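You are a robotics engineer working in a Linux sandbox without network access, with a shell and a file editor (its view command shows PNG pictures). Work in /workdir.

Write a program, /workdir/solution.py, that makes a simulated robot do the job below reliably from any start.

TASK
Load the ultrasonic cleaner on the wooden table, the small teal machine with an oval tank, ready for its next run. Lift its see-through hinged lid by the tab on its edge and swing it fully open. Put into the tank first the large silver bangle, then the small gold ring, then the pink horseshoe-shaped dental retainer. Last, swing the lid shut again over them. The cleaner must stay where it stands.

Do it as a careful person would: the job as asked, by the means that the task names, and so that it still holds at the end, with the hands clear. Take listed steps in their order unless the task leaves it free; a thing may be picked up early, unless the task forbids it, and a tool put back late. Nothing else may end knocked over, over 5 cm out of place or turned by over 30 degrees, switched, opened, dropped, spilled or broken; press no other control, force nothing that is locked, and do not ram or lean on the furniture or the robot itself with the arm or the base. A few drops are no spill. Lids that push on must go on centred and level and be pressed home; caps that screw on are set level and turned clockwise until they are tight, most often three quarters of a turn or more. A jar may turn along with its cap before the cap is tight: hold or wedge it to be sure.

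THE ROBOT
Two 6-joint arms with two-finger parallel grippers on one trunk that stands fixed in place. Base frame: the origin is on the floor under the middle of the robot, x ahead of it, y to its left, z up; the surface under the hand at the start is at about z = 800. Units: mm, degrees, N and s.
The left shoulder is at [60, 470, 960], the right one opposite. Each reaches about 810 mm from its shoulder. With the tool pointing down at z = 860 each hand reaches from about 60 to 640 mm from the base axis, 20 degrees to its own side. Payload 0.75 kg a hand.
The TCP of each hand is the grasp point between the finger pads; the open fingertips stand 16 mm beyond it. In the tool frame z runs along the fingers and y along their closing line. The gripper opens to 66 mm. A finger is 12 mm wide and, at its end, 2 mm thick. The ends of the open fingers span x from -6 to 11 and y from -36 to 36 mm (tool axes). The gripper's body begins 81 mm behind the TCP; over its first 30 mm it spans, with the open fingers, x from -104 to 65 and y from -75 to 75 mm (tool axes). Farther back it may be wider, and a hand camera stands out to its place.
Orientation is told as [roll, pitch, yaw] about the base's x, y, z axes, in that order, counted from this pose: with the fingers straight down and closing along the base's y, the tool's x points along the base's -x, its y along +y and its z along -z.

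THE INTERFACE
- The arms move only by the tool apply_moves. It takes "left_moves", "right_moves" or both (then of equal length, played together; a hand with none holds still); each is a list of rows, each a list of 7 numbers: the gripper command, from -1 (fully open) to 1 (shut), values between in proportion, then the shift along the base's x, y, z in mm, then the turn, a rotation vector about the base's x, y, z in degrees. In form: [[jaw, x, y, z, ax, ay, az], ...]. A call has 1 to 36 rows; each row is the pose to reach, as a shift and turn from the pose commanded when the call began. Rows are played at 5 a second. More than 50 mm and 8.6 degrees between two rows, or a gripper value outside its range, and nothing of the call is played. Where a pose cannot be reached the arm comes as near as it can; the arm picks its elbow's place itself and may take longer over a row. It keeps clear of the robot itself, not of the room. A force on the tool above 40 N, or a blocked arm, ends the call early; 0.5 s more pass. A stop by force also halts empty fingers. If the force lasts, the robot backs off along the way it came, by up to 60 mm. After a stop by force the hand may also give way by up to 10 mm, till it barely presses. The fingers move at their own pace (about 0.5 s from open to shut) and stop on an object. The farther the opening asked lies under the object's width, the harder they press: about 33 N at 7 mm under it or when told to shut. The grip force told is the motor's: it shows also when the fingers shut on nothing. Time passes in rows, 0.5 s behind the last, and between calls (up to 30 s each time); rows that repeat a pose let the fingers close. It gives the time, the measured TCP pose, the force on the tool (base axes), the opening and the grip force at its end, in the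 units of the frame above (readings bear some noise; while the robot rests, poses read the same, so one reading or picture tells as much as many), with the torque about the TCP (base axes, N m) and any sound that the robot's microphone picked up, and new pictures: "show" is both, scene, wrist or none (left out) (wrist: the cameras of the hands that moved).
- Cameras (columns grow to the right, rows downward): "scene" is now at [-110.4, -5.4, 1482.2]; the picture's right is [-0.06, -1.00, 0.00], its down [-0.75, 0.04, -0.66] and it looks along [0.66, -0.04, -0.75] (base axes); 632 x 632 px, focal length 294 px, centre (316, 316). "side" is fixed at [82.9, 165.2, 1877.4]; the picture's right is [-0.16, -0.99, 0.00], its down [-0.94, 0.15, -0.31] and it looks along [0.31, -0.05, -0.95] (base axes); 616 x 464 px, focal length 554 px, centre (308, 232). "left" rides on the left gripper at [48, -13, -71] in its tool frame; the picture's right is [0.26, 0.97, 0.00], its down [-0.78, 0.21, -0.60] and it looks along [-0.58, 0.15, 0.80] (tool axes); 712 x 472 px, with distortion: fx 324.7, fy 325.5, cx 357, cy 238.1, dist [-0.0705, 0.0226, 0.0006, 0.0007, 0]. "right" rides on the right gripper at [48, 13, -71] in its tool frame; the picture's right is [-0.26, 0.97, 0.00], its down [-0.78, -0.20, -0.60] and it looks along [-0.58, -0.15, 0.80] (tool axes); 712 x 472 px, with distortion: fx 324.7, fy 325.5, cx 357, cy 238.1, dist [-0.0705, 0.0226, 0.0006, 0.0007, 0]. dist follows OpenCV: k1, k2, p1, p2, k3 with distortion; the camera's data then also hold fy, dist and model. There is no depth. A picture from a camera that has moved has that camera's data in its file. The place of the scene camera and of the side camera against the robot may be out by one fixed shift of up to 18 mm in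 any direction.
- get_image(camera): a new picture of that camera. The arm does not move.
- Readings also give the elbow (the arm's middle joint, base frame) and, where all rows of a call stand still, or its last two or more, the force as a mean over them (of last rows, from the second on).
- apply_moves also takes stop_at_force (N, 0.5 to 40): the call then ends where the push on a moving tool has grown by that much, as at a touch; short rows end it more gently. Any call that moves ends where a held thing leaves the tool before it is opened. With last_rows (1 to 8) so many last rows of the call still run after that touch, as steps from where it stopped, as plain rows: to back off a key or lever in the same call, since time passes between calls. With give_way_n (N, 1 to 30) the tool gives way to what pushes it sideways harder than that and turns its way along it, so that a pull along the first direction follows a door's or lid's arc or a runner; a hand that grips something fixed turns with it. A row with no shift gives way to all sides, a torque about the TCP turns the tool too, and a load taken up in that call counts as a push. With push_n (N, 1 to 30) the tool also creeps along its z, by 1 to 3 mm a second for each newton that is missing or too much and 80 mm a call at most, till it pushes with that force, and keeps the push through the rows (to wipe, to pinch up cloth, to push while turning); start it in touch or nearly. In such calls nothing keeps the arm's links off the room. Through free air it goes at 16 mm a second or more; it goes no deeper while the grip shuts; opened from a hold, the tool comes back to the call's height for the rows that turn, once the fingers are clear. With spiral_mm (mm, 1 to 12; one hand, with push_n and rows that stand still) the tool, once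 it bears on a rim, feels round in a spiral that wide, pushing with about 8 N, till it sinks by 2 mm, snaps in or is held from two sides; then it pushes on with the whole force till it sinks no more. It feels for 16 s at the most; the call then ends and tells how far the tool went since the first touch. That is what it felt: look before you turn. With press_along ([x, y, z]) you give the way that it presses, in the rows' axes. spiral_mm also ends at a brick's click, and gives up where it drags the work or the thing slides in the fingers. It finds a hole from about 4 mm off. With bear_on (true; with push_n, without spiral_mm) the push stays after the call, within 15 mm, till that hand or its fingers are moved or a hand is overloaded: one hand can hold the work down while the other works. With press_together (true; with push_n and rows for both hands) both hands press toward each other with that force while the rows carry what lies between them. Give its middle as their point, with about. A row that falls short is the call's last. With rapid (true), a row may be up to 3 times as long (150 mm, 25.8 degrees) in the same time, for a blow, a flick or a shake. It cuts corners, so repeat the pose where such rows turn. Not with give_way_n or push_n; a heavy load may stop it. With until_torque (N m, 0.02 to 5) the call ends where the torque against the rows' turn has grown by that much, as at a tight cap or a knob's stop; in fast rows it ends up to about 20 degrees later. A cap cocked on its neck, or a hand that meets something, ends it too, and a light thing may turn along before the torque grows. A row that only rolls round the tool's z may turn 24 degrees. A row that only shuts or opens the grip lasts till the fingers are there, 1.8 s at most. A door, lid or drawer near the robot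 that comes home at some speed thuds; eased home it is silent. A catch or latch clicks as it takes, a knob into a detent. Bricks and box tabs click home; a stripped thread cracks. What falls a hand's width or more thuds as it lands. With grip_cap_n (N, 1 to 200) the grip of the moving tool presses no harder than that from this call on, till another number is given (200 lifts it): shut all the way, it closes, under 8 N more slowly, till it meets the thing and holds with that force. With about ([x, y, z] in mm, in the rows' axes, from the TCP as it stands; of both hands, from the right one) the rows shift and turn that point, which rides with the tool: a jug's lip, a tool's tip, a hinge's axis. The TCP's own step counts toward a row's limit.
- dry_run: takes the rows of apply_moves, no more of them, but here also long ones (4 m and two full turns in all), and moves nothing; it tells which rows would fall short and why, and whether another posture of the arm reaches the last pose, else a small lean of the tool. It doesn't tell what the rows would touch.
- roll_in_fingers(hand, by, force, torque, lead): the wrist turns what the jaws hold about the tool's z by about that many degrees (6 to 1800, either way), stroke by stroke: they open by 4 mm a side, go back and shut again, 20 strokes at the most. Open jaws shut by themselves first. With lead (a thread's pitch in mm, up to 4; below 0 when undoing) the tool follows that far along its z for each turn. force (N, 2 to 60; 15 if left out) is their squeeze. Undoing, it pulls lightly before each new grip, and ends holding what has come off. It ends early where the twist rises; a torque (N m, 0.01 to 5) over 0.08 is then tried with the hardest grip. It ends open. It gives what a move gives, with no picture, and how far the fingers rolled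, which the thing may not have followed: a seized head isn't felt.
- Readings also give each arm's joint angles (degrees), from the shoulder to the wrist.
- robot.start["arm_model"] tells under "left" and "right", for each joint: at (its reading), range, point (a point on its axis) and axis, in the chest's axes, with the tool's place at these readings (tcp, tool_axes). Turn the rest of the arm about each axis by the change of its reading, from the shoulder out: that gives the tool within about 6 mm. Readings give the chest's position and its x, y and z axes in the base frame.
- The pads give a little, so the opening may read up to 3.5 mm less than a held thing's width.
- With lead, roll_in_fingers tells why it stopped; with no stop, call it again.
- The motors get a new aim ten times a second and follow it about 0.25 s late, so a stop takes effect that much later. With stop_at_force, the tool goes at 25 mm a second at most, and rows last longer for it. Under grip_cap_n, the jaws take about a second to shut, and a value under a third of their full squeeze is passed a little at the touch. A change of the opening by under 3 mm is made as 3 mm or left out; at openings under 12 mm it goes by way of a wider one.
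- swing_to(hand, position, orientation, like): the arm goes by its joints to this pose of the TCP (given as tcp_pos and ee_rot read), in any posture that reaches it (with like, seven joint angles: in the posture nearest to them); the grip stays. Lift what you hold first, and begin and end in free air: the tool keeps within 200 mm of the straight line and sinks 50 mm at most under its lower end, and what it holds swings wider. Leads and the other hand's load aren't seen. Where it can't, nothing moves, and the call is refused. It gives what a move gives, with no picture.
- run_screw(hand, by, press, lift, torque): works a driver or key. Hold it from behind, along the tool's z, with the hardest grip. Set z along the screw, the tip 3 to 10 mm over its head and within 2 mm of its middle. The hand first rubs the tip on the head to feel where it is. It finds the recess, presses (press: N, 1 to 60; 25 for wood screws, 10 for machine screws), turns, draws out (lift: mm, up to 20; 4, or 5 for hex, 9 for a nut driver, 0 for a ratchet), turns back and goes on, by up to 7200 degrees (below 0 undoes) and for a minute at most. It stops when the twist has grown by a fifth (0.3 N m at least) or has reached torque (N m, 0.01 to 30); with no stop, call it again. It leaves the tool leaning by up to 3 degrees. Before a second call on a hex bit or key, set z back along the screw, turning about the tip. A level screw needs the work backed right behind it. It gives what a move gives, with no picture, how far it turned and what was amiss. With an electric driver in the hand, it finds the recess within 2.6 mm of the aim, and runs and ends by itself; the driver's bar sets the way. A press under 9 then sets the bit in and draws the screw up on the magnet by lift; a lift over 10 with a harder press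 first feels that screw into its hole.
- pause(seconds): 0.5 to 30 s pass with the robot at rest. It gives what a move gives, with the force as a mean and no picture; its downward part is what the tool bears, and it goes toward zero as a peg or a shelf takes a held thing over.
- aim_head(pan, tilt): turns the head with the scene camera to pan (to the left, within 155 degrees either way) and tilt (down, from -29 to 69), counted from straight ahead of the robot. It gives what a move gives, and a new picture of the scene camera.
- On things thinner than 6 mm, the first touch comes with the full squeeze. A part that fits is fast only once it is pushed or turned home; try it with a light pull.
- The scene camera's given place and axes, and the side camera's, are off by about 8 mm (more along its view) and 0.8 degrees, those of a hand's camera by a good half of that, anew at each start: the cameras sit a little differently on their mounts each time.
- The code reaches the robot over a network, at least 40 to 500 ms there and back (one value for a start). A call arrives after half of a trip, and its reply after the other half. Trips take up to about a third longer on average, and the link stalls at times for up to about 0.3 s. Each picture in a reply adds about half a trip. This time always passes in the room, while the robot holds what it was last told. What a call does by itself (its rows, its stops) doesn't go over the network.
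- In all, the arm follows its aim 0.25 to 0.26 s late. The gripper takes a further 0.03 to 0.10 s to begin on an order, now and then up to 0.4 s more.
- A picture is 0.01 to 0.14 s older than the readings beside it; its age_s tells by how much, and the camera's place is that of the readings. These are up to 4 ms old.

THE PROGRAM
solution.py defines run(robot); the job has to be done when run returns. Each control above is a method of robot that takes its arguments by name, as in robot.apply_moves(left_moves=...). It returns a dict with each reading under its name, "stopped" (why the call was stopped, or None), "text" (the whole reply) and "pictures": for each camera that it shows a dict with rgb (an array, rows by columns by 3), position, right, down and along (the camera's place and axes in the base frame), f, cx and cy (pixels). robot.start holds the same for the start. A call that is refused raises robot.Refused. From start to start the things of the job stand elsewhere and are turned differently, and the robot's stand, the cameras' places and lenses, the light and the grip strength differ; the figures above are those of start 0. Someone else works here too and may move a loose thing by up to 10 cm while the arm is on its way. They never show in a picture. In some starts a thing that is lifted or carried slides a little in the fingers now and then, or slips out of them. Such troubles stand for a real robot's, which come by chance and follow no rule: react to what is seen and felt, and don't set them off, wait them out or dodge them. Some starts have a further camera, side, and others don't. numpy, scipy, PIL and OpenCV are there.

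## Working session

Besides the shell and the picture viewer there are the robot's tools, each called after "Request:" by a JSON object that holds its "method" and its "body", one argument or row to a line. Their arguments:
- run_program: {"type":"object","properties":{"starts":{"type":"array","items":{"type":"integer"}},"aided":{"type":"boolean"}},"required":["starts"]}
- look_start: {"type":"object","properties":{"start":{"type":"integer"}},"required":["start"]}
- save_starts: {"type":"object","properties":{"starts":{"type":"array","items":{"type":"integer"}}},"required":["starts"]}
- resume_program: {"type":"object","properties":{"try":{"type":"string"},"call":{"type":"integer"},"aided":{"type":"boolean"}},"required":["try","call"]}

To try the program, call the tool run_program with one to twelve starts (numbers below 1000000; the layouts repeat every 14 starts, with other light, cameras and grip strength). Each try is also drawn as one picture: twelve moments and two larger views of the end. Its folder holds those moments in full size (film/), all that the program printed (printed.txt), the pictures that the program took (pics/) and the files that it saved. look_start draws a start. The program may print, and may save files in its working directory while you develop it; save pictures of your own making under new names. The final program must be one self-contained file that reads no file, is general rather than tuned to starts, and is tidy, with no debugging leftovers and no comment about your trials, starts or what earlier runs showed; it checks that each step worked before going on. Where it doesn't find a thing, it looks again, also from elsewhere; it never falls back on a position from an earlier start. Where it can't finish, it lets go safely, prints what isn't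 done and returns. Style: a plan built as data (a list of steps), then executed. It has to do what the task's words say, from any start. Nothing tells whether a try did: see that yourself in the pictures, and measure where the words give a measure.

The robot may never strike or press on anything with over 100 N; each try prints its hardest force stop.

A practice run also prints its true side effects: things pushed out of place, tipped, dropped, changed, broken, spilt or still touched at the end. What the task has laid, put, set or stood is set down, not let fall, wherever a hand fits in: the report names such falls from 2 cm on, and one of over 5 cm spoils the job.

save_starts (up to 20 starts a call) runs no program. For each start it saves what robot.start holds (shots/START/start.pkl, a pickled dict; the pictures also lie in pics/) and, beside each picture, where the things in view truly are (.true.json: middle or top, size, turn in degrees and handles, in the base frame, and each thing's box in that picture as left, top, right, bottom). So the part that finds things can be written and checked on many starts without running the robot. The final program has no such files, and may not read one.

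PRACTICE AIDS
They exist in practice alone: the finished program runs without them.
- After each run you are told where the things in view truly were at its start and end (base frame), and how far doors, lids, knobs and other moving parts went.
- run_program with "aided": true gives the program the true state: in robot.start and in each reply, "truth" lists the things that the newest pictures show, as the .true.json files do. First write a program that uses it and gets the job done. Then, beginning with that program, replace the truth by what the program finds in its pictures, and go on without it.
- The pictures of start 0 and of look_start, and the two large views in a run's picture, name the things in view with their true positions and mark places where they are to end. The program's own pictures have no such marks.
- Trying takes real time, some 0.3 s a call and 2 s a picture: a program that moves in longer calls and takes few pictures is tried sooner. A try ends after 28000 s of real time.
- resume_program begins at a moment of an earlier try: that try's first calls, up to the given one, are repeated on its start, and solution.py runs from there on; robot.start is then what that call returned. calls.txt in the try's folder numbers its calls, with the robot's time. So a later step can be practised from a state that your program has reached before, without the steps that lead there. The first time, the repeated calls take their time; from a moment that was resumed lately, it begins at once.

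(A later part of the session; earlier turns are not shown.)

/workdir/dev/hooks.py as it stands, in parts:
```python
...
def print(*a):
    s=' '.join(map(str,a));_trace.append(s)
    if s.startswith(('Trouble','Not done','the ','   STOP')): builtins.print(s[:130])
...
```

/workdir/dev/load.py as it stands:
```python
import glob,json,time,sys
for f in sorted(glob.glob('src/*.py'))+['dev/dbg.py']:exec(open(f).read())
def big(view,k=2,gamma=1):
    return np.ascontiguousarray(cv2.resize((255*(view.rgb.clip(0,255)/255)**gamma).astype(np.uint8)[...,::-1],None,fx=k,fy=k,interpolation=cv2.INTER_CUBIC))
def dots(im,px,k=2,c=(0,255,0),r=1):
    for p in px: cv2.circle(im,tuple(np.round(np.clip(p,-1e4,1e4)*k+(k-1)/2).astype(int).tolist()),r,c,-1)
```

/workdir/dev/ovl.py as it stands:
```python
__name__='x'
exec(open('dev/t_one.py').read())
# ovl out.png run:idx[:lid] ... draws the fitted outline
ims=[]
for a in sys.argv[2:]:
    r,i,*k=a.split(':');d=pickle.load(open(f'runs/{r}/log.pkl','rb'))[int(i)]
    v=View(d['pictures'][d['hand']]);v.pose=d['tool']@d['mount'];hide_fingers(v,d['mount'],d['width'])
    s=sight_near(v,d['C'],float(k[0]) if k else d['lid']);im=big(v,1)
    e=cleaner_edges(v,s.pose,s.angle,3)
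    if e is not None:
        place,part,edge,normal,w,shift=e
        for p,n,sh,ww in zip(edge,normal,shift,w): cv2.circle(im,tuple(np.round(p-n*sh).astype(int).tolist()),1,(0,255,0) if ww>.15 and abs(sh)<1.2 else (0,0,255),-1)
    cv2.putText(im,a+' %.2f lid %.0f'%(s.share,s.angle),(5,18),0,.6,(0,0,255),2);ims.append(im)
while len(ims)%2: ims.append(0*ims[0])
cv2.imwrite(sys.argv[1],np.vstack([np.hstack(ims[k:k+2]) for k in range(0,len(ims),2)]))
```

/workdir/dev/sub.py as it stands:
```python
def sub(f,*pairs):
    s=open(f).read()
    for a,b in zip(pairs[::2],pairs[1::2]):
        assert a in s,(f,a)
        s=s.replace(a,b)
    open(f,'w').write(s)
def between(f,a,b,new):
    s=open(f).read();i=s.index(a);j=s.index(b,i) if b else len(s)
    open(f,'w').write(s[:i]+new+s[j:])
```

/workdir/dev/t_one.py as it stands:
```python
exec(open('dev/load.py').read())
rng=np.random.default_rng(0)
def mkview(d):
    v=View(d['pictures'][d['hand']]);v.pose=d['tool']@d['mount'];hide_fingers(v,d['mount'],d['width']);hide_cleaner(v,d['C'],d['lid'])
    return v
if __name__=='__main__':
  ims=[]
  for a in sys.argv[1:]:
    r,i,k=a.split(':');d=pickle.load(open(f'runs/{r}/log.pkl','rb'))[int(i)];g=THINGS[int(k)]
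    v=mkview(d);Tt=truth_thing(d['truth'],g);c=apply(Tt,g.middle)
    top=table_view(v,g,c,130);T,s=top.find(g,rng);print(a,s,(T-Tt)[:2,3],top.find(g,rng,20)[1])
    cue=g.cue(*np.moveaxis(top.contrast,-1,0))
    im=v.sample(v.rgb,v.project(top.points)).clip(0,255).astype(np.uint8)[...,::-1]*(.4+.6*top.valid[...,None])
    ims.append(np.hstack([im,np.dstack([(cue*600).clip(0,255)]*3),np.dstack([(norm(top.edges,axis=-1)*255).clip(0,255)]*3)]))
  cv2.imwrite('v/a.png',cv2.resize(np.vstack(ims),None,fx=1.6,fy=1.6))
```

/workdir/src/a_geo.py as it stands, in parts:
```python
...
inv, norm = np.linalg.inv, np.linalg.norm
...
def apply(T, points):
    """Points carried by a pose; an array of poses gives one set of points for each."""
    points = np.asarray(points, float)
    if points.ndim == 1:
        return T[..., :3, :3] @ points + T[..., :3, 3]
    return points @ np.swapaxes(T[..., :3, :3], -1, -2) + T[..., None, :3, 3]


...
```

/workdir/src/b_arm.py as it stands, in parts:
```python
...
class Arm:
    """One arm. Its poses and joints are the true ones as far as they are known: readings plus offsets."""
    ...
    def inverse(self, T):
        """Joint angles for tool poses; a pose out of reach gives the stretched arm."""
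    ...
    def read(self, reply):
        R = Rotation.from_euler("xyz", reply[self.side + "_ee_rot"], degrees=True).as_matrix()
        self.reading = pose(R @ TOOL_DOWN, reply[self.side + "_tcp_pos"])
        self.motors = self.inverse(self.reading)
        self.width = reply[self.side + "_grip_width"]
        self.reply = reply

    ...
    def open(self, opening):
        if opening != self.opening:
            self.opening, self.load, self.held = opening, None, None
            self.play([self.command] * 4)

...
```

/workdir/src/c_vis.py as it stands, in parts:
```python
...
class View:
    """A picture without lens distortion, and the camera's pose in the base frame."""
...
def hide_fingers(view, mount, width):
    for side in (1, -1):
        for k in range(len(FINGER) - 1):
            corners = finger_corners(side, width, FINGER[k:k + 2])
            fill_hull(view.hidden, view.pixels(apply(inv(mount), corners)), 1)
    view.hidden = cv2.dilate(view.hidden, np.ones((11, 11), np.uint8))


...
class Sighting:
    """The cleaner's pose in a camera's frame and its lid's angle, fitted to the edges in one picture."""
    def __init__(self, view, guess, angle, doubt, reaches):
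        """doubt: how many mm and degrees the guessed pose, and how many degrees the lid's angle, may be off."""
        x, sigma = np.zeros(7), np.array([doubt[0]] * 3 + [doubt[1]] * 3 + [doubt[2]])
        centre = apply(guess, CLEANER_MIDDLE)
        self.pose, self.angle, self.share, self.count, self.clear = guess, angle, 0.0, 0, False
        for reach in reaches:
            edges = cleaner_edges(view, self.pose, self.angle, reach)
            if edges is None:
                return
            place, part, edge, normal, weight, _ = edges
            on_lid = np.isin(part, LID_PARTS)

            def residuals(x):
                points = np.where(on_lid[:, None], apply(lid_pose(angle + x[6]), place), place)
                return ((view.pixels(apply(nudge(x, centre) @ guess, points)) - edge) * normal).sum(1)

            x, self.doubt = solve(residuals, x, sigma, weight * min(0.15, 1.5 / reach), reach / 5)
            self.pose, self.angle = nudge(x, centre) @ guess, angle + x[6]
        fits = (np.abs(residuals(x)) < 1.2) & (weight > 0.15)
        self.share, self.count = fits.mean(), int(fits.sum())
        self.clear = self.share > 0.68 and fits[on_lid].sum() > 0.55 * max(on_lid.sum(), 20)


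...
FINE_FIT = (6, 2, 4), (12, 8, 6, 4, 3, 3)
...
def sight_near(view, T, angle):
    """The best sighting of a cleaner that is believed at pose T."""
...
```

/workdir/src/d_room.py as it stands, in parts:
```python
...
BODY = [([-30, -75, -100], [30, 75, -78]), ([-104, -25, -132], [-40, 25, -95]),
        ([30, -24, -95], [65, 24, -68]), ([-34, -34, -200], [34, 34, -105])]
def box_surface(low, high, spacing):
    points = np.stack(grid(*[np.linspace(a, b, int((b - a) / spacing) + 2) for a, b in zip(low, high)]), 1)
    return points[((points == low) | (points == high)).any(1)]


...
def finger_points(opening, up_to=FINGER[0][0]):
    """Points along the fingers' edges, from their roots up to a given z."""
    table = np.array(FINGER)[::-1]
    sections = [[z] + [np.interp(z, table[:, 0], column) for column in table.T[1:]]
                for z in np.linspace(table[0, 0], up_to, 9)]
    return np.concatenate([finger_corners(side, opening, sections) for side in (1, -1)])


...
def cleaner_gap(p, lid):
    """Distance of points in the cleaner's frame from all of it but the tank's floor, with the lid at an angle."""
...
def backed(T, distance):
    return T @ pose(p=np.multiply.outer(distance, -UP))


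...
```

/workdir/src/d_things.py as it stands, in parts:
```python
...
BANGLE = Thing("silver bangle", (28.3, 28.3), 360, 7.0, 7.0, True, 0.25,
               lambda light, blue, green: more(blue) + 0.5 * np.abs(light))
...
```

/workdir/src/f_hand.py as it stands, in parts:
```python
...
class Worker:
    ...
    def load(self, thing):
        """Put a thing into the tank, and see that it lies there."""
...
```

View /workdir/v/a.png

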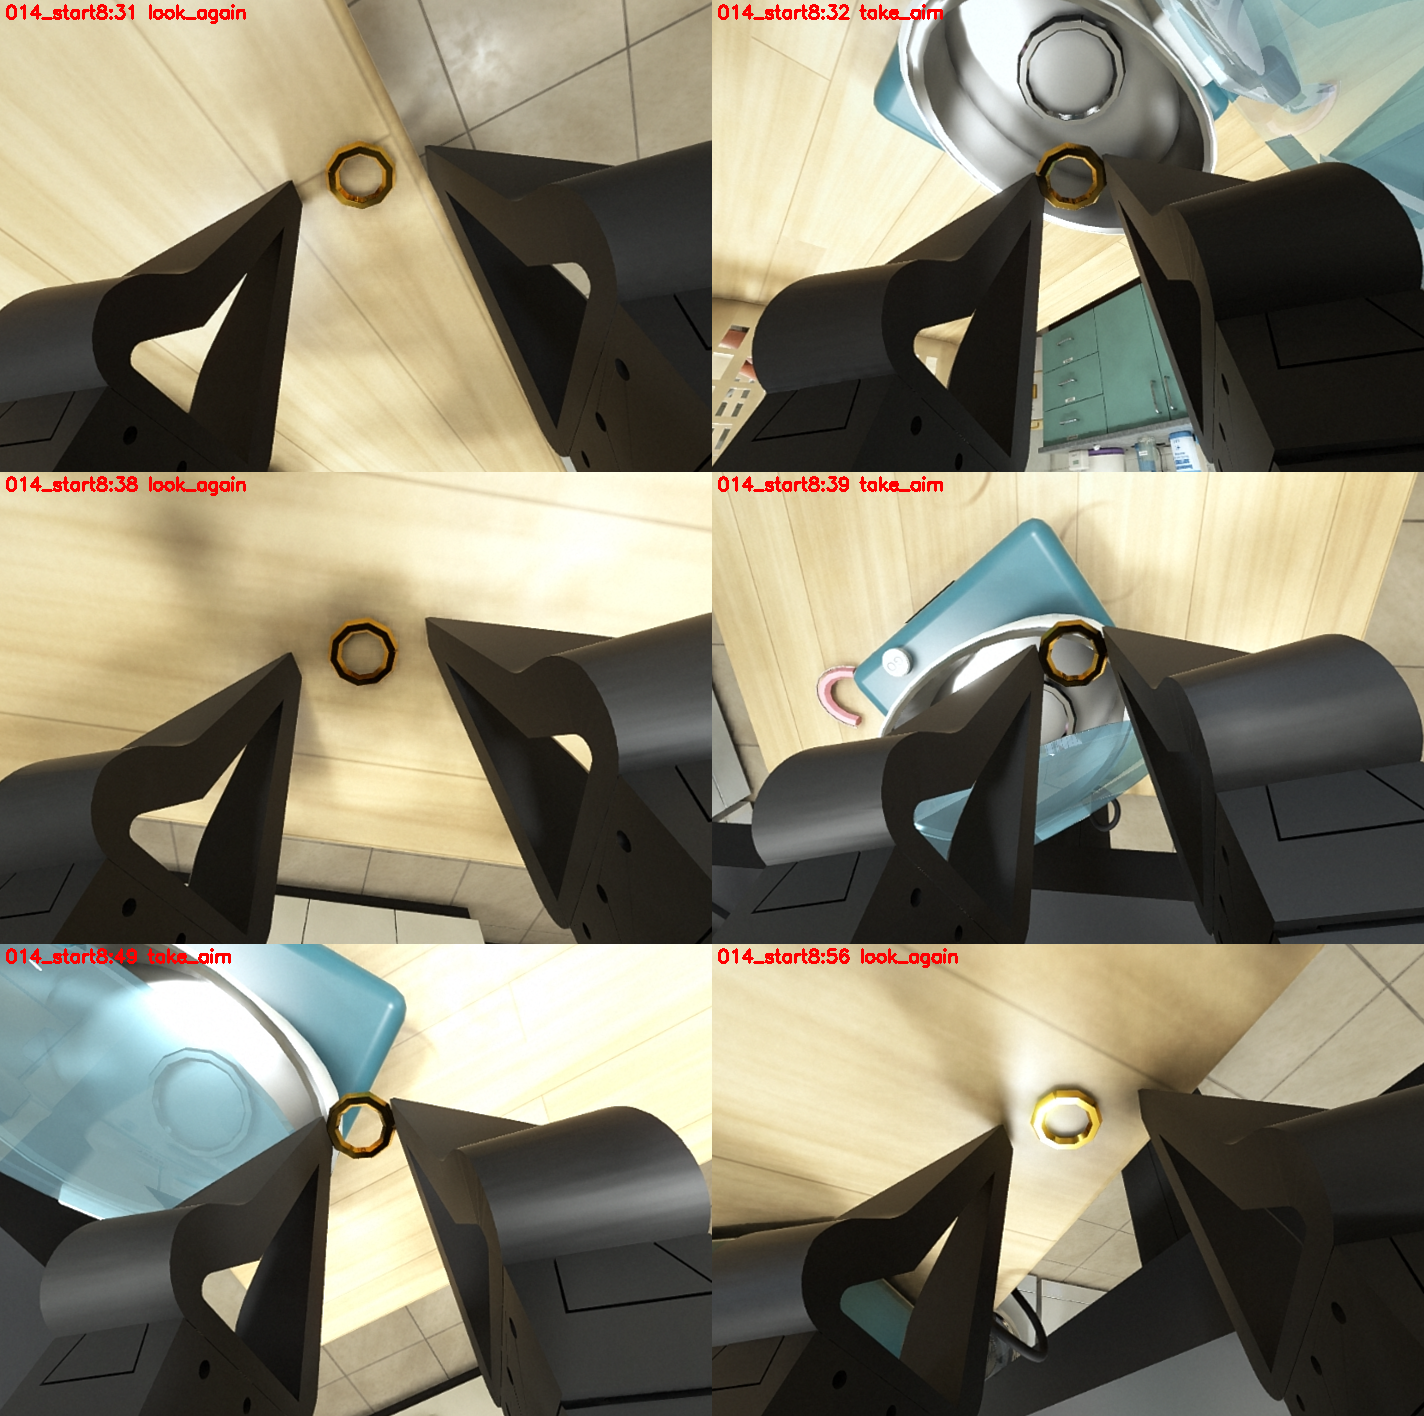

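```bash
cd /workdir; cut -c1-190 runs/014_start7/trace.txt | sed -n 1,40p; grep -n "" runs/014_start7/calls.txt | sed -n 28,36p | cut -c1-200; python3 dev/ovl.py v/a.png 014_start7:{3,4,10,11,12,13}
```

```text
  mount 1.00 [ 0.6  5.6 -3.6]
  #0 search left share 0.92 n 347 clear 1 lid -1.3 [462.7  45.4 804.4] [   1.7   -2.1 -140.2] (-0.0, [455.0, 57.0, 855.0], -141.0, 0)
  #1 near left share 0.94 n 340 clear 1 lid -0.8 [ 1.1 -0.4 -0.6] [ 0.2  0.2 -0.1] (-0.0, [455.0, 57.0, 855.0], -141.0, 0)
  #2 near left share 0.88 n 329 clear 1 lid 0.0 [-1.4 -1.9  0.5] [0.2 0.4 0.1] (-0.0, [455.0, 57.0, 855.0], -141.0, 0)
  inspected: lid 0.0 +- 0.0 [449.8  51.2 800. ] -140.5
  #2 find silver bangle reach 340 score 0.78 at [ 465.9 -161.1  800. ] yaw 0 ('err', array([ 3.9, -2.1]))
  #2 find gold ring reach 340 score 0.72 at [ 619.4 -233.9  800. ] yaw 0 ('err', array([3.4, 0.1]))
  #2 find dental retainer reach 340 score 0.52 at [507.3 256.5 800. ] yaw -74 ('err', array([ 0.2, -4.2]))
Done: find the cleaner
t=31 stroke left 0->100 [ 3.8 47.8  0.5  0.5] cost 35
  #3 near left share 0.87 n 413 clear 1 lid -1.0 [ 0.3 -0.2  1.3] [ 0.  -0.2 -0.2] (-0.0, [455.0, 57.0, 855.0], -141.0, 0)
  #4 near left share 0.85 n 433 clear 1 lid -0.9 [ 0.1 -0.2  0.7] [-0.  -0.1 -0. ] (-0.0, [455.0, 57.0, 855.0], -141.0, 0)
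  grip 31.6
  carried to 100.0 width 31.6 pinch [  0.5 -50.3 118.5] miss [ 0.4  2.9 -7.1]
  #5 near left share 0.78 n 313 clear 1 lid 100.3 [ 0.3  1.  -1.5] [-0.9 -0.1  0. ] (99.8, [455.0, 57.0, 855.0], -141.0, 0)
  inspected: lid 100.0 +- 0.7 [447.5  53.4 800.1] -140.2
Done: swing the lid fully open
  mount 0.88 [-0.3 -3.   4.3]
  #6 near right share 0.85 n 300 clear 1 lid 101.4 [-11.7  -1.1  -1.3] [-0.2  1.1 -1.5] (99.8, [455.0, 57.0, 855.0], -141.0, 0)
  mount 0.96 [-0.4 -3.4  4.1]
  #7 near right share 0.75 n 363 clear 1 lid 101.1 [-0.2 -1.3  0.6] [ 0.1 -0.4  0.3] (99.8, [455.0, 57.0, 855.0], -141.0, 0)
  inspected: lid 100.0 +- 0.3 [450.8  56.9 799.9] -140.0
  #8 find silver bangle reach 200 score 0.56 at [ 456.6 -159.7  800. ] yaw 0 ('err', array([-5.4, -0.7]))
t=95 pick silver bangle right tilt 4 cost 2 + 60 dark 192
  #9 find silver bangle reach 130 score 0.69 at [ 457.5 -160.5  800. ] yaw 0 ('err', array([-4.5, -1.5]))
  #10 find silver bangle reach 60 score 0.62 at [ 458.7 -161.   800. ] yaw 0 ('err', array([-3.3, -2. ]))
  touched [-1.1  1.7  0.1]
  #11 find silver bangle reach 60 score 0.60 at [ 460.1 -161.5  800. ] yaw 0 ('err', array([-1.9, -2.5]))
  grip 6.2
t=120 set [37.8 17.1 71.4] width 6.2
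  #12 near right share 0.77 n 128 clear 0 lid 100.0 [0.7 0.3 0.5] [-0.2 -1.2 -1. ] (99.8, [455.0, 57.0, 855.0], -141.0, 0)
  #13 near right share 0.91 n 145 clear 0 lid 100.0 [-1.1  0.3  1. ] [ 0.6 -1.  -0.2] (99.8, [455.0, 57.0, 855.0], -141.0, 0)
   reach left 14.9 [ -2.   -3.5 -14.4]
Trouble: the silver bangle did not get down into the tank
t=142 set [23.6 21.8 73.7] width 6.2
  #14 near right share 0.62 n 128 clear 0 lid 100.5 [ 0.3 -0.1 -1. ] [ 0.  -0.5  0.6] (99.8, [455.0, 57.0, 855.0], -141.0, 0)
  #15 near right share 0.75 n 146 clear 1 lid 102.0 [-0.1  0.1 -0. ] [0.3 0.  0.7] (99.8, [455.0, 57.0, 855.0], -141.0, 0)
  release width 6.2
  #16 near right share 0.85 n 178 clear 1 lid 100.5 [-0.  -0.1 -0.1] [ 0.2 -0.   0.1] (99.8, [455.0, 57.0, 855.0], -141.0, 0)
  #16 find silver bangle reach 95 score 0.46 at [449.4  30.  860.3] yaw -141 ('err', array([-2.6,  2. ]))
28:28 55.9 s apply_moves
29:29 57.3 s apply_moves
30:30 58.7 s apply_moves
31:31 60.1 s apply_moves
32:32 61.4 s apply_moves
33:33 62.4 s apply_moves
34:34 64.0 s apply_moves
35:35 65.9 s apply_moves
36:36 69.4 s apply_moves
```

View /workdir/v/a.png

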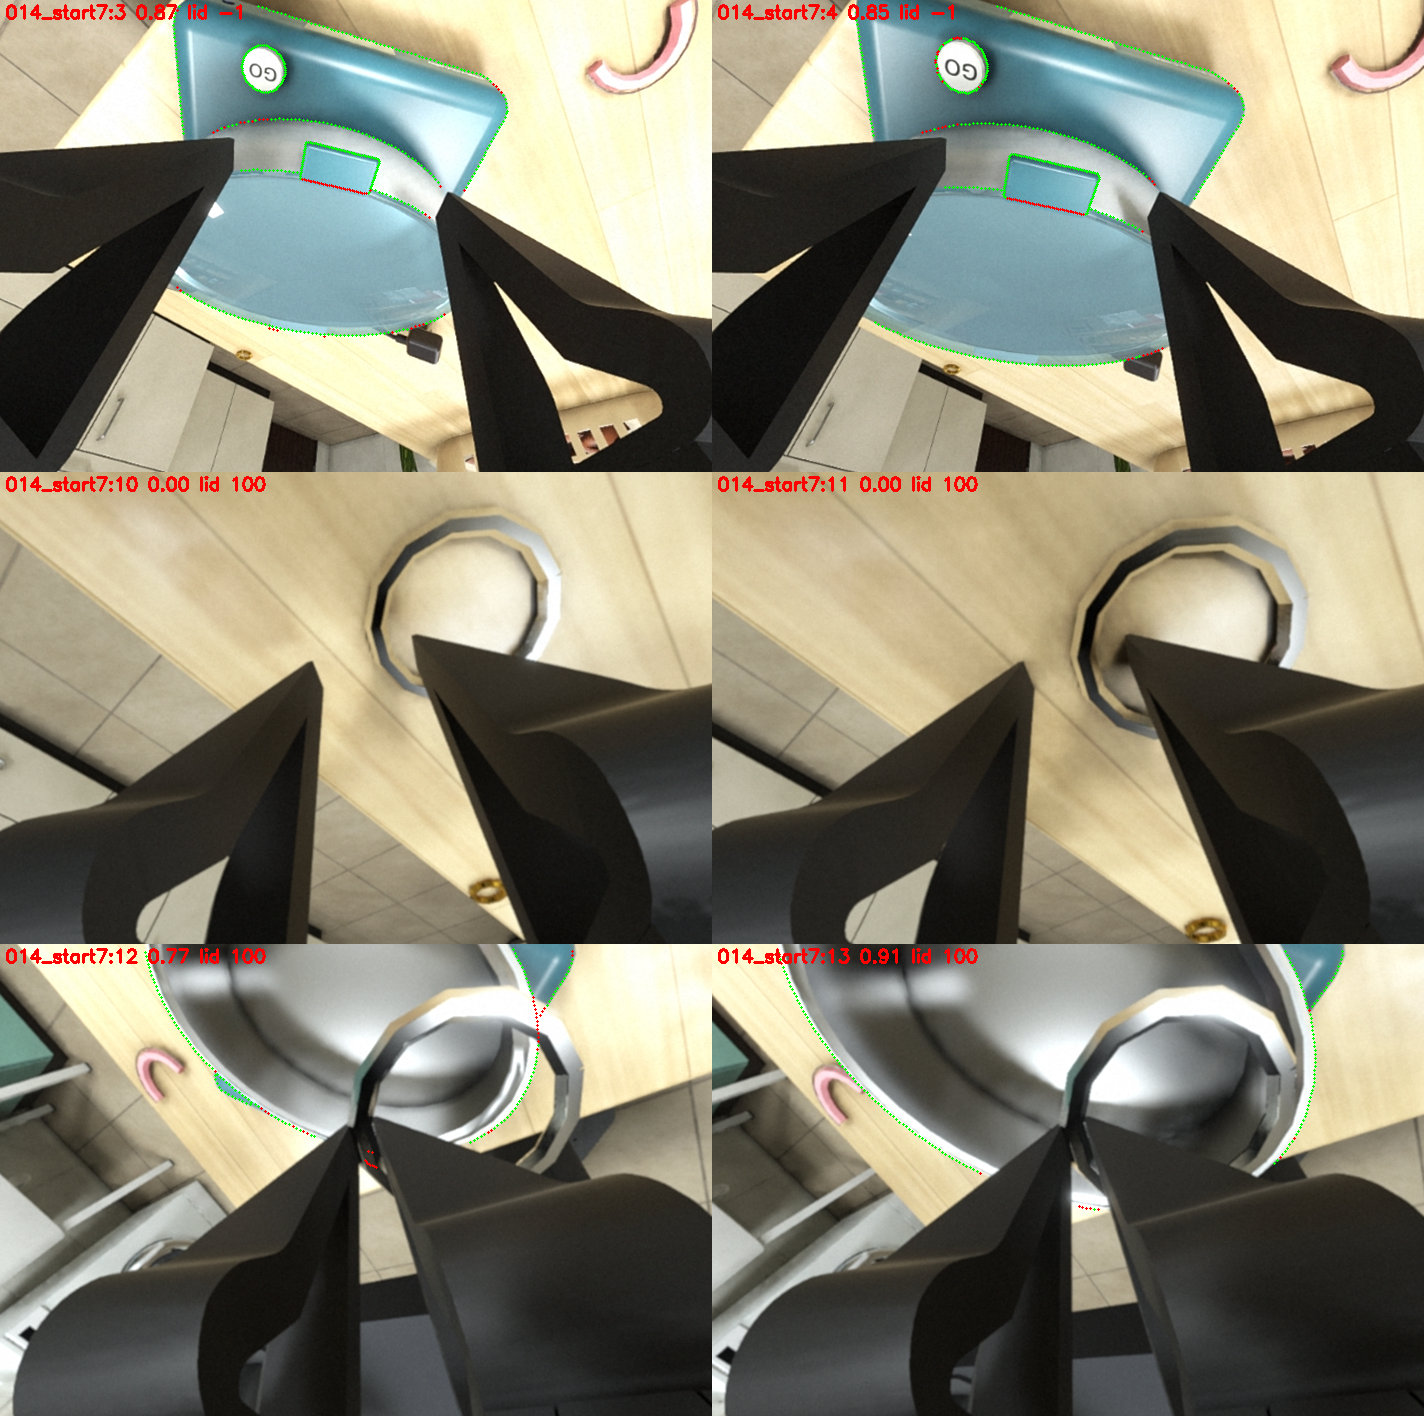

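```bash
cd /workdir; cat > /tmp/t.py <<'EOF'
exec(open('dev/load.py').read())
L=pickle.load(open('runs/014_start7/log.pkl','rb'))
r=type('R',(),{})();r.start=pickle.load(open('shots/7/start.pkl','rb'));arm=Arm(r,'right')
for i in (13,15):
  d=L[i];T=inv(d['C'])@d['tool'];print(T[:3,:3],T[:3,3],d['motors'])
  for back in (0,-30,-44,-60):
    U=backed(T,back)
    out=''
    for n,P in [('body%d'%k,box_surface(*b,8)) for k,b in enumerate(BODY)]+[('fingers',finger_points(6.2)),('load',apply(d['held'][1],BANGLE.underside))]:
        p=apply(U,P);g=cleaner_gap(p,100);k=g.argmin();out+=' | %s %.0f %s'%(n,g[k],p[k].round())
    print(back,out,arm.inverse(d['C']@U))
EOF
python3 /tmp/t.py; ls runs/014_start7/film; grep -E " 1[23][0-9]\.[0-9] s" runs/014_start7/calls.txt
```

```text
[[-0.5  0.8 -0.3]
 [ 0.8  0.6 -0. ]
 [ 0.1 -0.2 -1. ]] [ 34.9   3.7 148.2] [  54.7   51.9   30.2   -2.2   81.9 -107. ]
0  | body0 25 [ 99.  73. 209.] | body1 110 [101. -12. 229.] | body2 21 [ 37.  74. 215.] | body3 49 [ 71.  55. 245.] | fingers 31 [ 40.   1. 141.] | load 8 [ 76.  33. 118.] [  54.6   51.6   30.5   -1.9   82.3 -108.7]
-30  | body0 17 [ 91.  72. 180.] | body1 91 [ 94. -13. 200.] | body2 17 [ 29.  73. 186.] | body3 41 [ 63.  54. 216.] | fingers 21 [ 22. -13. 126.] | load 9 [58. 43. 91.] [  54.5   54.3   30.9   -1.9   79.3 -108.7]
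-44  | body0 15 [ 88.  71. 166.] | body1 77 [ 90. -14. 187.] | body2 15 [ 25.  72. 173.] | body3 39 [ 60.  53. 203.] | fingers 16 [ 20. -19. 124.] | load 11 [54. 42. 77.] [  54.5   55.9   30.4   -1.9   78.2 -108.7]
-60  | body0 13 [ 83.  71. 151.] | body1 61 [ 89. -20. 171.] | body2 13 [ 21.  71. 158.] | body3 37 [ 56.  53. 187.] | fingers 10 [ 17. -25. 120.] | load 14 [50. 42. 62.] [  54.4   57.9   29.5   -1.9   77.1 -108.8]
[[ 0.1  0.9 -0.4]
 [ 1.  -0.1  0.1]
 [ 0.1 -0.4 -0.9]] [ 23.8  12.9 151.3] [ 57.   50.9  33.  -13.2  77.3 -65.8]
0  | body0 62 [ 81.  32. 215.] | body1 118 [ 78. -39. 226.] | body2 25 [ 77.  68. 210.] | body3 68 [ 62.  35. 252.] | fingers 40 [ 38.   2. 150.] | load 11 [ 59.  -8. 118.] [ 56.9  50.7  33.  -12.9  77.4 -67.2]
-30  | body0 53 [ 92.  34. 179.] | body1 89 [ 67. -35. 199.] | body2 17 [ 66.  72. 183.] | body3 57 [ 86.  36. 211.] | fingers 28 [ 42.  -6. 138.] | load 15 [44. 44. 94.] [ 56.3  54.5  31.2 -12.8  75.4 -67.4]
-44  | body0 47 [105.  -3. 154.] | body1 76 [ 61. -41. 185.] | body2 13 [ 61.  73. 170.] | body3 53 [ 81.  38. 198.] | fingers 23 [ 44. -10. 133.] | load 16 [38. 45. 81.] [ 56.   56.5  29.7 -12.8  74.8 -67.6]
-60  | body0 31 [ 99.  -1. 139.] | body1 61 [ 55. -39. 170.] | body2 9 [ 55.  75. 155.] | body3 49 [ 75.  40. 183.] | fingers 17 [ 44. -14. 127.] | load 15 [26. 49. 69.] [ 55.6  59.2  27.3 -12.7  74.5 -67.8]
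00_0s.png
01_16s.png
02_41s.png
03_57s.png
04_77s.png
05_101s.png
06_120s.png
07_151s.png
08_183s.png
09_218s.png
10_276s.png
11_315s.png
60 120.0 s apply_moves
61 124.0 s apply_moves
62 128.0 s apply_moves
63 132.3 s apply_moves
64 133.1 s apply_moves
65 135.0 s apply_moves
66 135.7 s apply_moves
67 138.4 s apply_moves
68 139.2 s apply_moves
```

```bash
cd /workdir; cat > /tmp/ed.py <<'EOF'
exec(open('dev/sub.py').read())
f='src/c_vis.py'
sub(f,'''        self.clear = self.share > 0.68 and fits[on_lid].sum() > 0.55 * max(on_lid.sum(), 20)
''','''        self.tab_share, self.lid_share = [fits[part == name].sum() / max((part == name).sum(), 20)
                                          for name in ("tab", "lid")]
        self.ntab=(part=='tab').sum()
''','self.pose, self.angle, self.share, self.count, self.clear = guess, angle, 0.0, 0, False','self.pose, self.angle = guess, angle\n        self.share = self.count = self.tab_share = self.lid_share = self.ntab = 0')
EOF
python3 /tmp/ed.py; cat > dev/t_lid.py <<'EOF'
exec(open('dev/load.py').read())
for r in sys.argv[1:]:
  L=pickle.load(open(f'runs/{r}/log.pkl','rb'))
  for i,d in enumerate(L):
    if d['tag']!='inspect' or (r=='014_start8' and i>30): continue
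    t={x['name']:x for x in d['truth']}.get('ultrasonic cleaner lid')
    if t is None: continue
    v=View(d['pictures'][d['hand']]);v.pose=d['tool']@d['mount'];hide_fingers(v,d['mount'],d['width'])
    s=sight_near(v,d['C'],t['now'])
    o=[Sighting(v,s.pose,a,*FINE_FIT) for a in range(0,101,10)];o=[x for x in o if abs(x.angle-t['now'])>7]
    a=max(o,key=lambda x:x.tab_share);b=max(o,key=lambda x:x.share*x.count)
    f=lambda x:'%4.0f sh %.2f n %3d tab %.2f (%2d) lid %.2f'%(x.angle,x.share,x.count,x.tab_share,x.ntab,x.lid_share)
    print(r[2:],'%2d'%i,'%3.0f'%t['now'],'|',f(s),'|',f(a),'|',f(b))
EOF
export OMP_NUM_THREADS=1; python3 dev/t_lid.py 013_start{0,6} 014_start{1,3} > /tmp/a.txt & python3 dev/t_lid.py 014_start{4,5,7,8} > /tmp/b.txt; wait; cat /tmp/a.txt /tmp/b.txt
```

```text
3_start0  1  -0 |   -1 sh 0.88 n 367 tab 0.73 (81) lid 0.97 |   42 sh 0.59 n 232 tab 0.19 (77) lid 0.18 |   42 sh 0.59 n 232 tab 0.19 (77) lid 0.18
3_start0  2  -0 |    1 sh 0.88 n 341 tab 0.76 (76) lid 0.95 |   87 sh 0.54 n 247 tab 0.25 (122) lid 0.03 |   94 sh 0.57 n 241 tab 0.19 (81) lid 0.03
3_start0  5 100 |  103 sh 0.81 n 335 tab 0.95 (60) lid 0.66 |   49 sh 0.68 n 241 tab 0.41 (56) lid 0.05 |   49 sh 0.68 n 241 tab 0.41 (56) lid 0.05
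3_start0 21 100 |  102 sh 0.78 n 255 tab 0.00 ( 0) lid 0.75 |    9 sh 0.44 n 123 tab 0.44 (57) lid 0.24 |   82 sh 0.56 n 213 tab 0.29 (59) lid 0.21
3_start0 22 100 |  100 sh 0.80 n 362 tab 0.97 (63) lid 0.66 |   -2 sh 0.61 n 231 tab 0.34 (61) lid 0.33 |   90 sh 0.60 n 270 tab 0.14 (64) lid 0.26
3_start0 34  -0 |   -1 sh 0.89 n 362 tab 0.82 (83) lid 0.97 |   70 sh 0.49 n 230 tab 0.07 (94) lid 0.04 |   52 sh 0.52 n 229 tab 0.05 (83) lid 0.04
3_start6  1  -0 |    0 sh 0.93 n 288 tab 0.94 (64) lid 0.95 |   51 sh 0.40 n 152 tab 0.18 (85) lid 0.27 |   81 sh 0.52 n 183 tab 0.11 (46) lid 0.16
3_start6  2  -0 |   -0 sh 0.83 n 325 tab 0.58 (76) lid 0.79 |   28 sh 0.45 n 198 tab 0.28 (92) lid 0.07 |   99 sh 0.45 n 231 tab 0.27 (100) lid 0.04
3_start6  5 100 |  102 sh 0.61 n 221 tab 0.62 (53) lid 0.32 |   -1 sh 0.69 n 194 tab 0.38 (52) lid 0.74 |   90 sh 0.67 n 222 tab 0.00 (28) lid 0.45
3_start6  6 100 |  101 sh 0.72 n 341 tab 0.75 (76) lid 0.22 |   -3 sh 0.78 n 277 tab 0.60 (57) lid 0.66 |   -3 sh 0.78 n 277 tab 0.60 (57) lid 0.66
3_start6  7 100 |  100 sh 0.74 n 216 tab 0.00 ( 0) lid 0.58 |    1 sh 0.47 n 148 tab 0.36 (50) lid 0.38 |   -2 sh 0.65 n 210 tab 0.35 (49) lid 0.69
3_start6  8 100 |  100 sh 0.84 n 307 tab 0.67 (58) lid 0.88 |   60 sh 0.59 n 216 tab 0.34 (58) lid 0.11 |   60 sh 0.59 n 216 tab 0.34 (58) lid 0.11
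3_start6  9 100 |  101 sh 0.88 n 310 tab 0.00 ( 0) lid 0.97 |   -1 sh 0.70 n 258 tab 0.30 (54) lid 0.68 |   79 sh 0.66 n 274 tab 0.16 (67) lid 0.16
3_start6 34  35 |   37 sh 0.62 n 273 tab 0.91 (78) lid 0.30 |   52 sh 0.52 n 224 tab 0.27 (26) lid 0.04 |  100 sh 0.56 n 221 tab 0.00 ( 0) lid 0.05
3_start6 35  35 |   36 sh 0.82 n 230 tab 0.81 (47) lid 0.89 |   98 sh 0.42 n 136 tab 0.34 (32) lid 0.31 |   -2 sh 0.54 n 165 tab 0.00 (58) lid 0.76
3_start6 38  -0 |    0 sh 0.86 n 318 tab 0.52 (67) lid 0.88 |   86 sh 0.59 n 228 tab 0.38 (32) lid 0.09 |  100 sh 0.62 n 216 tab 0.00 ( 0) lid 0.11
4_start1  1  -0 |   -1 sh 0.94 n 371 tab 1.00 (87) lid 0.92 |   92 sh 0.53 n 268 tab 0.41 (93) lid 0.07 |   92 sh 0.53 n 268 tab 0.41 (93) lid 0.07
4_start1  2  -0 |    2 sh 0.86 n 325 tab 0.67 (85) lid 0.97 |   40 sh 0.47 n 192 tab 0.22 (94) lid 0.14 |   69 sh 0.64 n 248 tab 0.00 ( 0) lid 0.08
4_start1  5  99 |  101 sh 0.86 n 321 tab 0.89 (56) lid 0.83 |   -2 sh 0.59 n 196 tab 0.38 (63) lid 0.23 |   84 sh 0.64 n 237 tab 0.14 (59) lid 0.20
4_start1 20  99 |   99 sh 0.80 n 335 tab 0.50 (58) lid 0.94 |   -2 sh 0.52 n 187 tab 0.42 (64) lid 0.39 |   81 sh 0.57 n 237 tab 0.17 (60) lid 0.23
4_start1 21  99 |  100 sh 0.85 n 330 tab 0.00 ( 0) lid 0.92 |   -4 sh 0.57 n 212 tab 0.25 (64) lid 0.34 |   68 sh 0.57 n 245 tab 0.00 (34) lid 0.06
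4_start1 31  -0 |   -0 sh 0.96 n 380 tab 0.98 (84) lid 0.90 |   98 sh 0.58 n 290 tab 0.43 (94) lid 0.13 |   98 sh 0.58 n 290 tab 0.43 (94) lid 0.13
4_start3  1  -0 |    2 sh 0.85 n 344 tab 0.61 (84) lid 0.95 |   18 sh 0.47 n 206 tab 0.28 (93) lid 0.17 |   68 sh 0.56 n 240 tab 0.00 ( 0) lid 0.08
4_start3  2  -0 |    2 sh 0.94 n 374 tab 0.95 (86) lid 0.96 |   83 sh 0.49 n 251 tab 0.31 (88) lid 0.04 |   83 sh 0.49 n 251 tab 0.31 (88) lid 0.04
4_start3  5  99 |  101 sh 0.78 n 294 tab 0.36 (58) lid 0.80 |   41 sh 0.60 n 218 tab 0.31 (58) lid 0.13 |   -2 sh 0.63 n 220 tab 0.31 (68) lid 0.37
4_start3  6  99 |   98 sh 0.75 n 246 tab 0.00 ( 0) lid 0.46 |   -2 sh 0.55 n 167 tab 0.49 (53) lid 0.35 |   78 sh 0.61 n 231 tab 0.00 (57) lid 0.28
4_start3  7  99 |  101 sh 0.76 n 357 tab 0.70 (77) lid 0.59 |    1 sh 0.73 n 265 tab 0.62 (60) lid 0.75 |   -1 sh 0.76 n 281 tab 0.56 (59) lid 0.75
4_start3 31  -0 |    2 sh 0.84 n 336 tab 0.57 (84) lid 0.96 |   18 sh 0.46 n 200 tab 0.23 (94) lid 0.17 |   67 sh 0.60 n 251 tab 0.00 ( 0) lid 0.12
4_start4  1  -0 |   -0 sh 0.86 n 239 tab 0.69 (59) lid 0.88 |   83 sh 0.22 n  95 tab 0.21 (189) lid 0.05 |  100 sh 0.47 n 130 tab 0.00 ( 0) lid 0.00
4_start4  2  -0 |    0 sh 0.91 n 289 tab 0.91 (66) lid 0.89 |   92 sh 0.51 n 188 tab 0.34 (112) lid 0.07 |   92 sh 0.51 n 188 tab 0.34 (112) lid 0.07
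4_start4  5 100 |   98 sh 0.83 n 240 tab 0.00 ( 0) lid 0.32 |   -1 sh 0.72 n 237 tab 0.38 (50) lid 0.80 |   -2 sh 0.75 n 244 tab 0.36 (50) lid 0.83
4_start4  6 100 |   99 sh 0.71 n 234 tab 0.00 ( 0) lid 0.24 |   -3 sh 0.75 n 231 tab 0.40 (53) lid 0.82 |   -3 sh 0.75 n 231 tab 0.40 (53) lid 0.82
4_start4  7 100 |  100 sh 0.65 n 276 tab 0.50 (109) lid 0.10 |   -2 sh 0.67 n 226 tab 0.37 (52) lid 0.80 |   -2 sh 0.67 n 226 tab 0.37 (52) lid 0.80
4_start4  8 100 |  101 sh 0.68 n 287 tab 0.70 (94) lid 0.03 |   89 sh 0.74 n 271 tab 0.43 (46) lid 0.41 |   89 sh 0.74 n 271 tab 0.43 (46) lid 0.41
4_start4  9 100 |   99 sh 0.75 n 207 tab 0.00 ( 0) lid 0.43 |   -3 sh 0.63 n 170 tab 0.43 (49) lid 0.53 |   90 sh 0.74 n 197 tab 0.00 ( 0) lid 0.34
4_start4 10 100 |   99 sh 0.85 n 266 tab 0.00 ( 0) lid 0.47 |    5 sh 0.58 n 189 tab 0.58 (52) lid 0.33 |   92 sh 0.83 n 262 tab 0.00 ( 0) lid 0.43
4_start4 11 100 |  102 sh 0.85 n 359 tab 0.60 (68) lid 0.78 |    2 sh 0.64 n 216 tab 0.36 (61) lid 0.66 |   82 sh 0.69 n 267 tab 0.11 (44) lid 0.20
4_start4 35   0 |   -0 sh 0.84 n 261 tab 0.68 (59) lid 0.88 |   83 sh 0.16 n  63 tab 0.05 (136) lid 0.07 |  100 sh 0.35 n 147 tab 0.02 (94) lid 0.03
4_start5  1  -0 |    0 sh 0.79 n 294 tab 0.56 (81) lid 0.93 |   71 sh 0.46 n 222 tab 0.30 (100) lid 0.03 |   71 sh 0.46 n 222 tab 0.30 (100) lid 0.03
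4_start5  2  -0 |    1 sh 0.77 n 293 tab 0.52 (71) lid 0.88 |   60 sh 0.47 n 215 tab 0.16 (114) lid 0.01 |   79 sh 0.54 n 201 tab 0.05 ( 4) lid 0.04
4_start5  5  99 |  101 sh 0.85 n 358 tab 0.92 (59) lid 0.91 |    1 sh 0.58 n 210 tab 0.32 (62) lid 0.63 |   -1 sh 0.63 n 229 tab 0.31 (61) lid 0.61
4_start5 20  99 |   99 sh 0.50 n 198 tab 0.41 (90) lid 0.45 |   -2 sh 0.57 n 177 tab 0.36 (50) lid 0.62 |   -2 sh 0.57 n 177 tab 0.36 (50) lid 0.62
4_start5 21  99 |  101 sh 0.69 n 312 tab 0.45 (86) lid 0.65 |   -2 sh 0.63 n 220 tab 0.40 (60) lid 0.70 |   -2 sh 0.63 n 220 tab 0.40 (60) lid 0.70
4_start5 22  99 |  100 sh 0.76 n 202 tab 0.00 ( 0) lid 0.51 |   92 sh 0.62 n 183 tab 0.55 (17) lid 0.27 |   92 sh 0.62 n 183 tab 0.55 (17) lid 0.27
4_start5 23  99 |  100 sh 0.89 n 431 tab 0.97 (77) lid 0.83 |   -3 sh 0.72 n 262 tab 0.38 (64) lid 0.71 |   92 sh 0.67 n 319 tab 0.12 (78) lid 0.34
4_start5 33   0 |    0 sh 0.76 n 310 tab 0.50 (78) lid 0.86 |   75 sh 0.50 n 247 tab 0.31 (98) lid 0.03 |   75 sh 0.50 n 247 tab 0.31 (98) lid 0.03
4_start7  1  -0 |   -1 sh 0.94 n 340 tab 0.96 (85) lid 0.99 |   49 sh 0.54 n 206 tab 0.60 (84) lid 0.07 |   49 sh 0.54 n 206 tab 0.60 (84) lid 0.07
4_start7  2  -0 |    0 sh 0.88 n 329 tab 0.65 (75) lid 0.95 |   58 sh 0.62 n 231 tab 0.20 (15) lid 0.01 |   99 sh 0.67 n 224 tab 0.00 (32) lid 0.03
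4_start7  5 100 |  100 sh 0.79 n 315 tab 0.43 (61) lid 0.92 |   -2 sh 0.53 n 171 tab 0.58 (66) lid 0.08 |   87 sh 0.50 n 201 tab 0.05 (64) lid 0.25
4_start7  6 100 |  101 sh 0.85 n 298 tab 0.00 ( 0) lid 0.94 |   -2 sh 0.58 n 192 tab 0.58 (53) lid 0.29 |   79 sh 0.59 n 228 tab 0.02 (55) lid 0.23
4_start7  7 100 |  101 sh 0.75 n 365 tab 0.87 (75) lid 0.56 |    2 sh 0.72 n 257 tab 0.62 (60) lid 0.81 |   90 sh 0.63 n 294 tab 0.21 (75) lid 0.27
4_start7 34  -0 |   -1 sh 0.93 n 334 tab 0.95 (85) lid 0.97 |   50 sh 0.53 n 204 tab 0.56 (86) lid 0.10 |   50 sh 0.53 n 204 tab 0.56 (86) lid 0.10
4_start8  1  -0 |   -0 sh 0.84 n 251 tab 0.74 (61) lid 0.87 |   29 sh 0.37 n 108 tab 0.10 (82) lid 0.29 |  103 sh 0.72 n 200 tab 0.00 ( 0) lid 0.26
4_start8  2  -0 |    0 sh 0.87 n 321 tab 0.96 (71) lid 0.84 |  101 sh 0.31 n 188 tab 0.13 (151) lid 0.05 |   15 sh 0.46 n 156 tab 0.00 (82) lid 0.48
4_start8  5 100 |  102 sh 0.64 n 243 tab 0.45 (84) lid 0.65 |    0 sh 0.42 n 128 tab 0.35 (48) lid 0.36 |   89 sh 0.52 n 206 tab 0.00 (92) lid 0.24
4_start8  6 100 |   95 sh 0.69 n 233 tab 0.00 (21) lid 0.36 |   -2 sh 0.64 n 210 tab 0.42 (52) lid 0.69 |   -2 sh 0.64 n 210 tab 0.42 (52) lid 0.69
4_start8  7 100 |  102 sh 0.63 n 199 tab 0.00 ( 0) lid 0.23 |   91 sh 0.57 n 231 tab 0.38 (82) lid 0.26 |   91 sh 0.57 n 231 tab 0.38 (82) lid 0.26
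4_start8  8 100 |  101 sh 0.62 n 239 tab 0.06 (67) lid 0.37 |   91 sh 0.62 n 241 tab 0.34 (64) lid 0.22 |   91 sh 0.62 n 241 tab 0.34 (64) lid 0.22
4_start8  9 100 |  102 sh 0.63 n 212 tab 0.17 (60) lid 0.48 |   -4 sh 0.40 n 130 tab 0.36 (47) lid 0.45 |   -4 sh 0.40 n 130 tab 0.36 (47) lid 0.45
4_start8 10 100 |  102 sh 0.76 n 303 tab 0.58 (60) lid 0.79 |   -2 sh 0.62 n 197 tab 0.32 (57) lid 0.50 |   81 sh 0.63 n 236 tab 0.23 (47) lid 0.22
4_start8 11 100 |  102 sh 0.71 n 213 tab 0.00 ( 0) lid 0.48 |   -2 sh 0.65 n 207 tab 0.19 (47) lid 0.77 |   91 sh 0.70 n 217 tab 0.00 ( 0) lid 0.51
4_start8 12 100 |  100 sh 0.64 n 235 tab 0.55 (80) lid 0.52 |   83 sh 0.49 n 145 tab 0.15 (18) lid 0.10 |   -2 sh 0.57 n 169 tab 0.04 (46) lid 0.74
4_start8 13 100 |  101 sh 0.79 n 256 tab 0.00 ( 0) lid 0.54 |    2 sh 0.58 n 185 tab 0.35 (49) lid 0.45 |   -3 sh 0.72 n 232 tab 0.12 (48) lid 0.82
4_start8 14 100 |  101 sh 0.67 n 276 tab 0.57 (70) lid 0.19 |   -3 sh 0.75 n 252 tab 0.58 (57) lid 0.71 |   -2 sh 0.77 n 256 tab 0.58 (57) lid 0.73
4_start8 15 100 |  101 sh 0.63 n 333 tab 0.56 (172) lid 0.16 |   58 sh 0.49 n 200 tab 0.44 (126) lid 0.10 |   -3 sh 0.72 n 238 tab 0.23 (66) lid 0.79
4_start8 24  97 |  101 sh 0.68 n 159 tab 0.00 ( 0) lid 0.58 |   59 sh 0.30 n  77 tab 0.10 (84) lid 0.13 |   -4 sh 0.73 n 161 tab 0.00 ( 0) lid 0.70
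```

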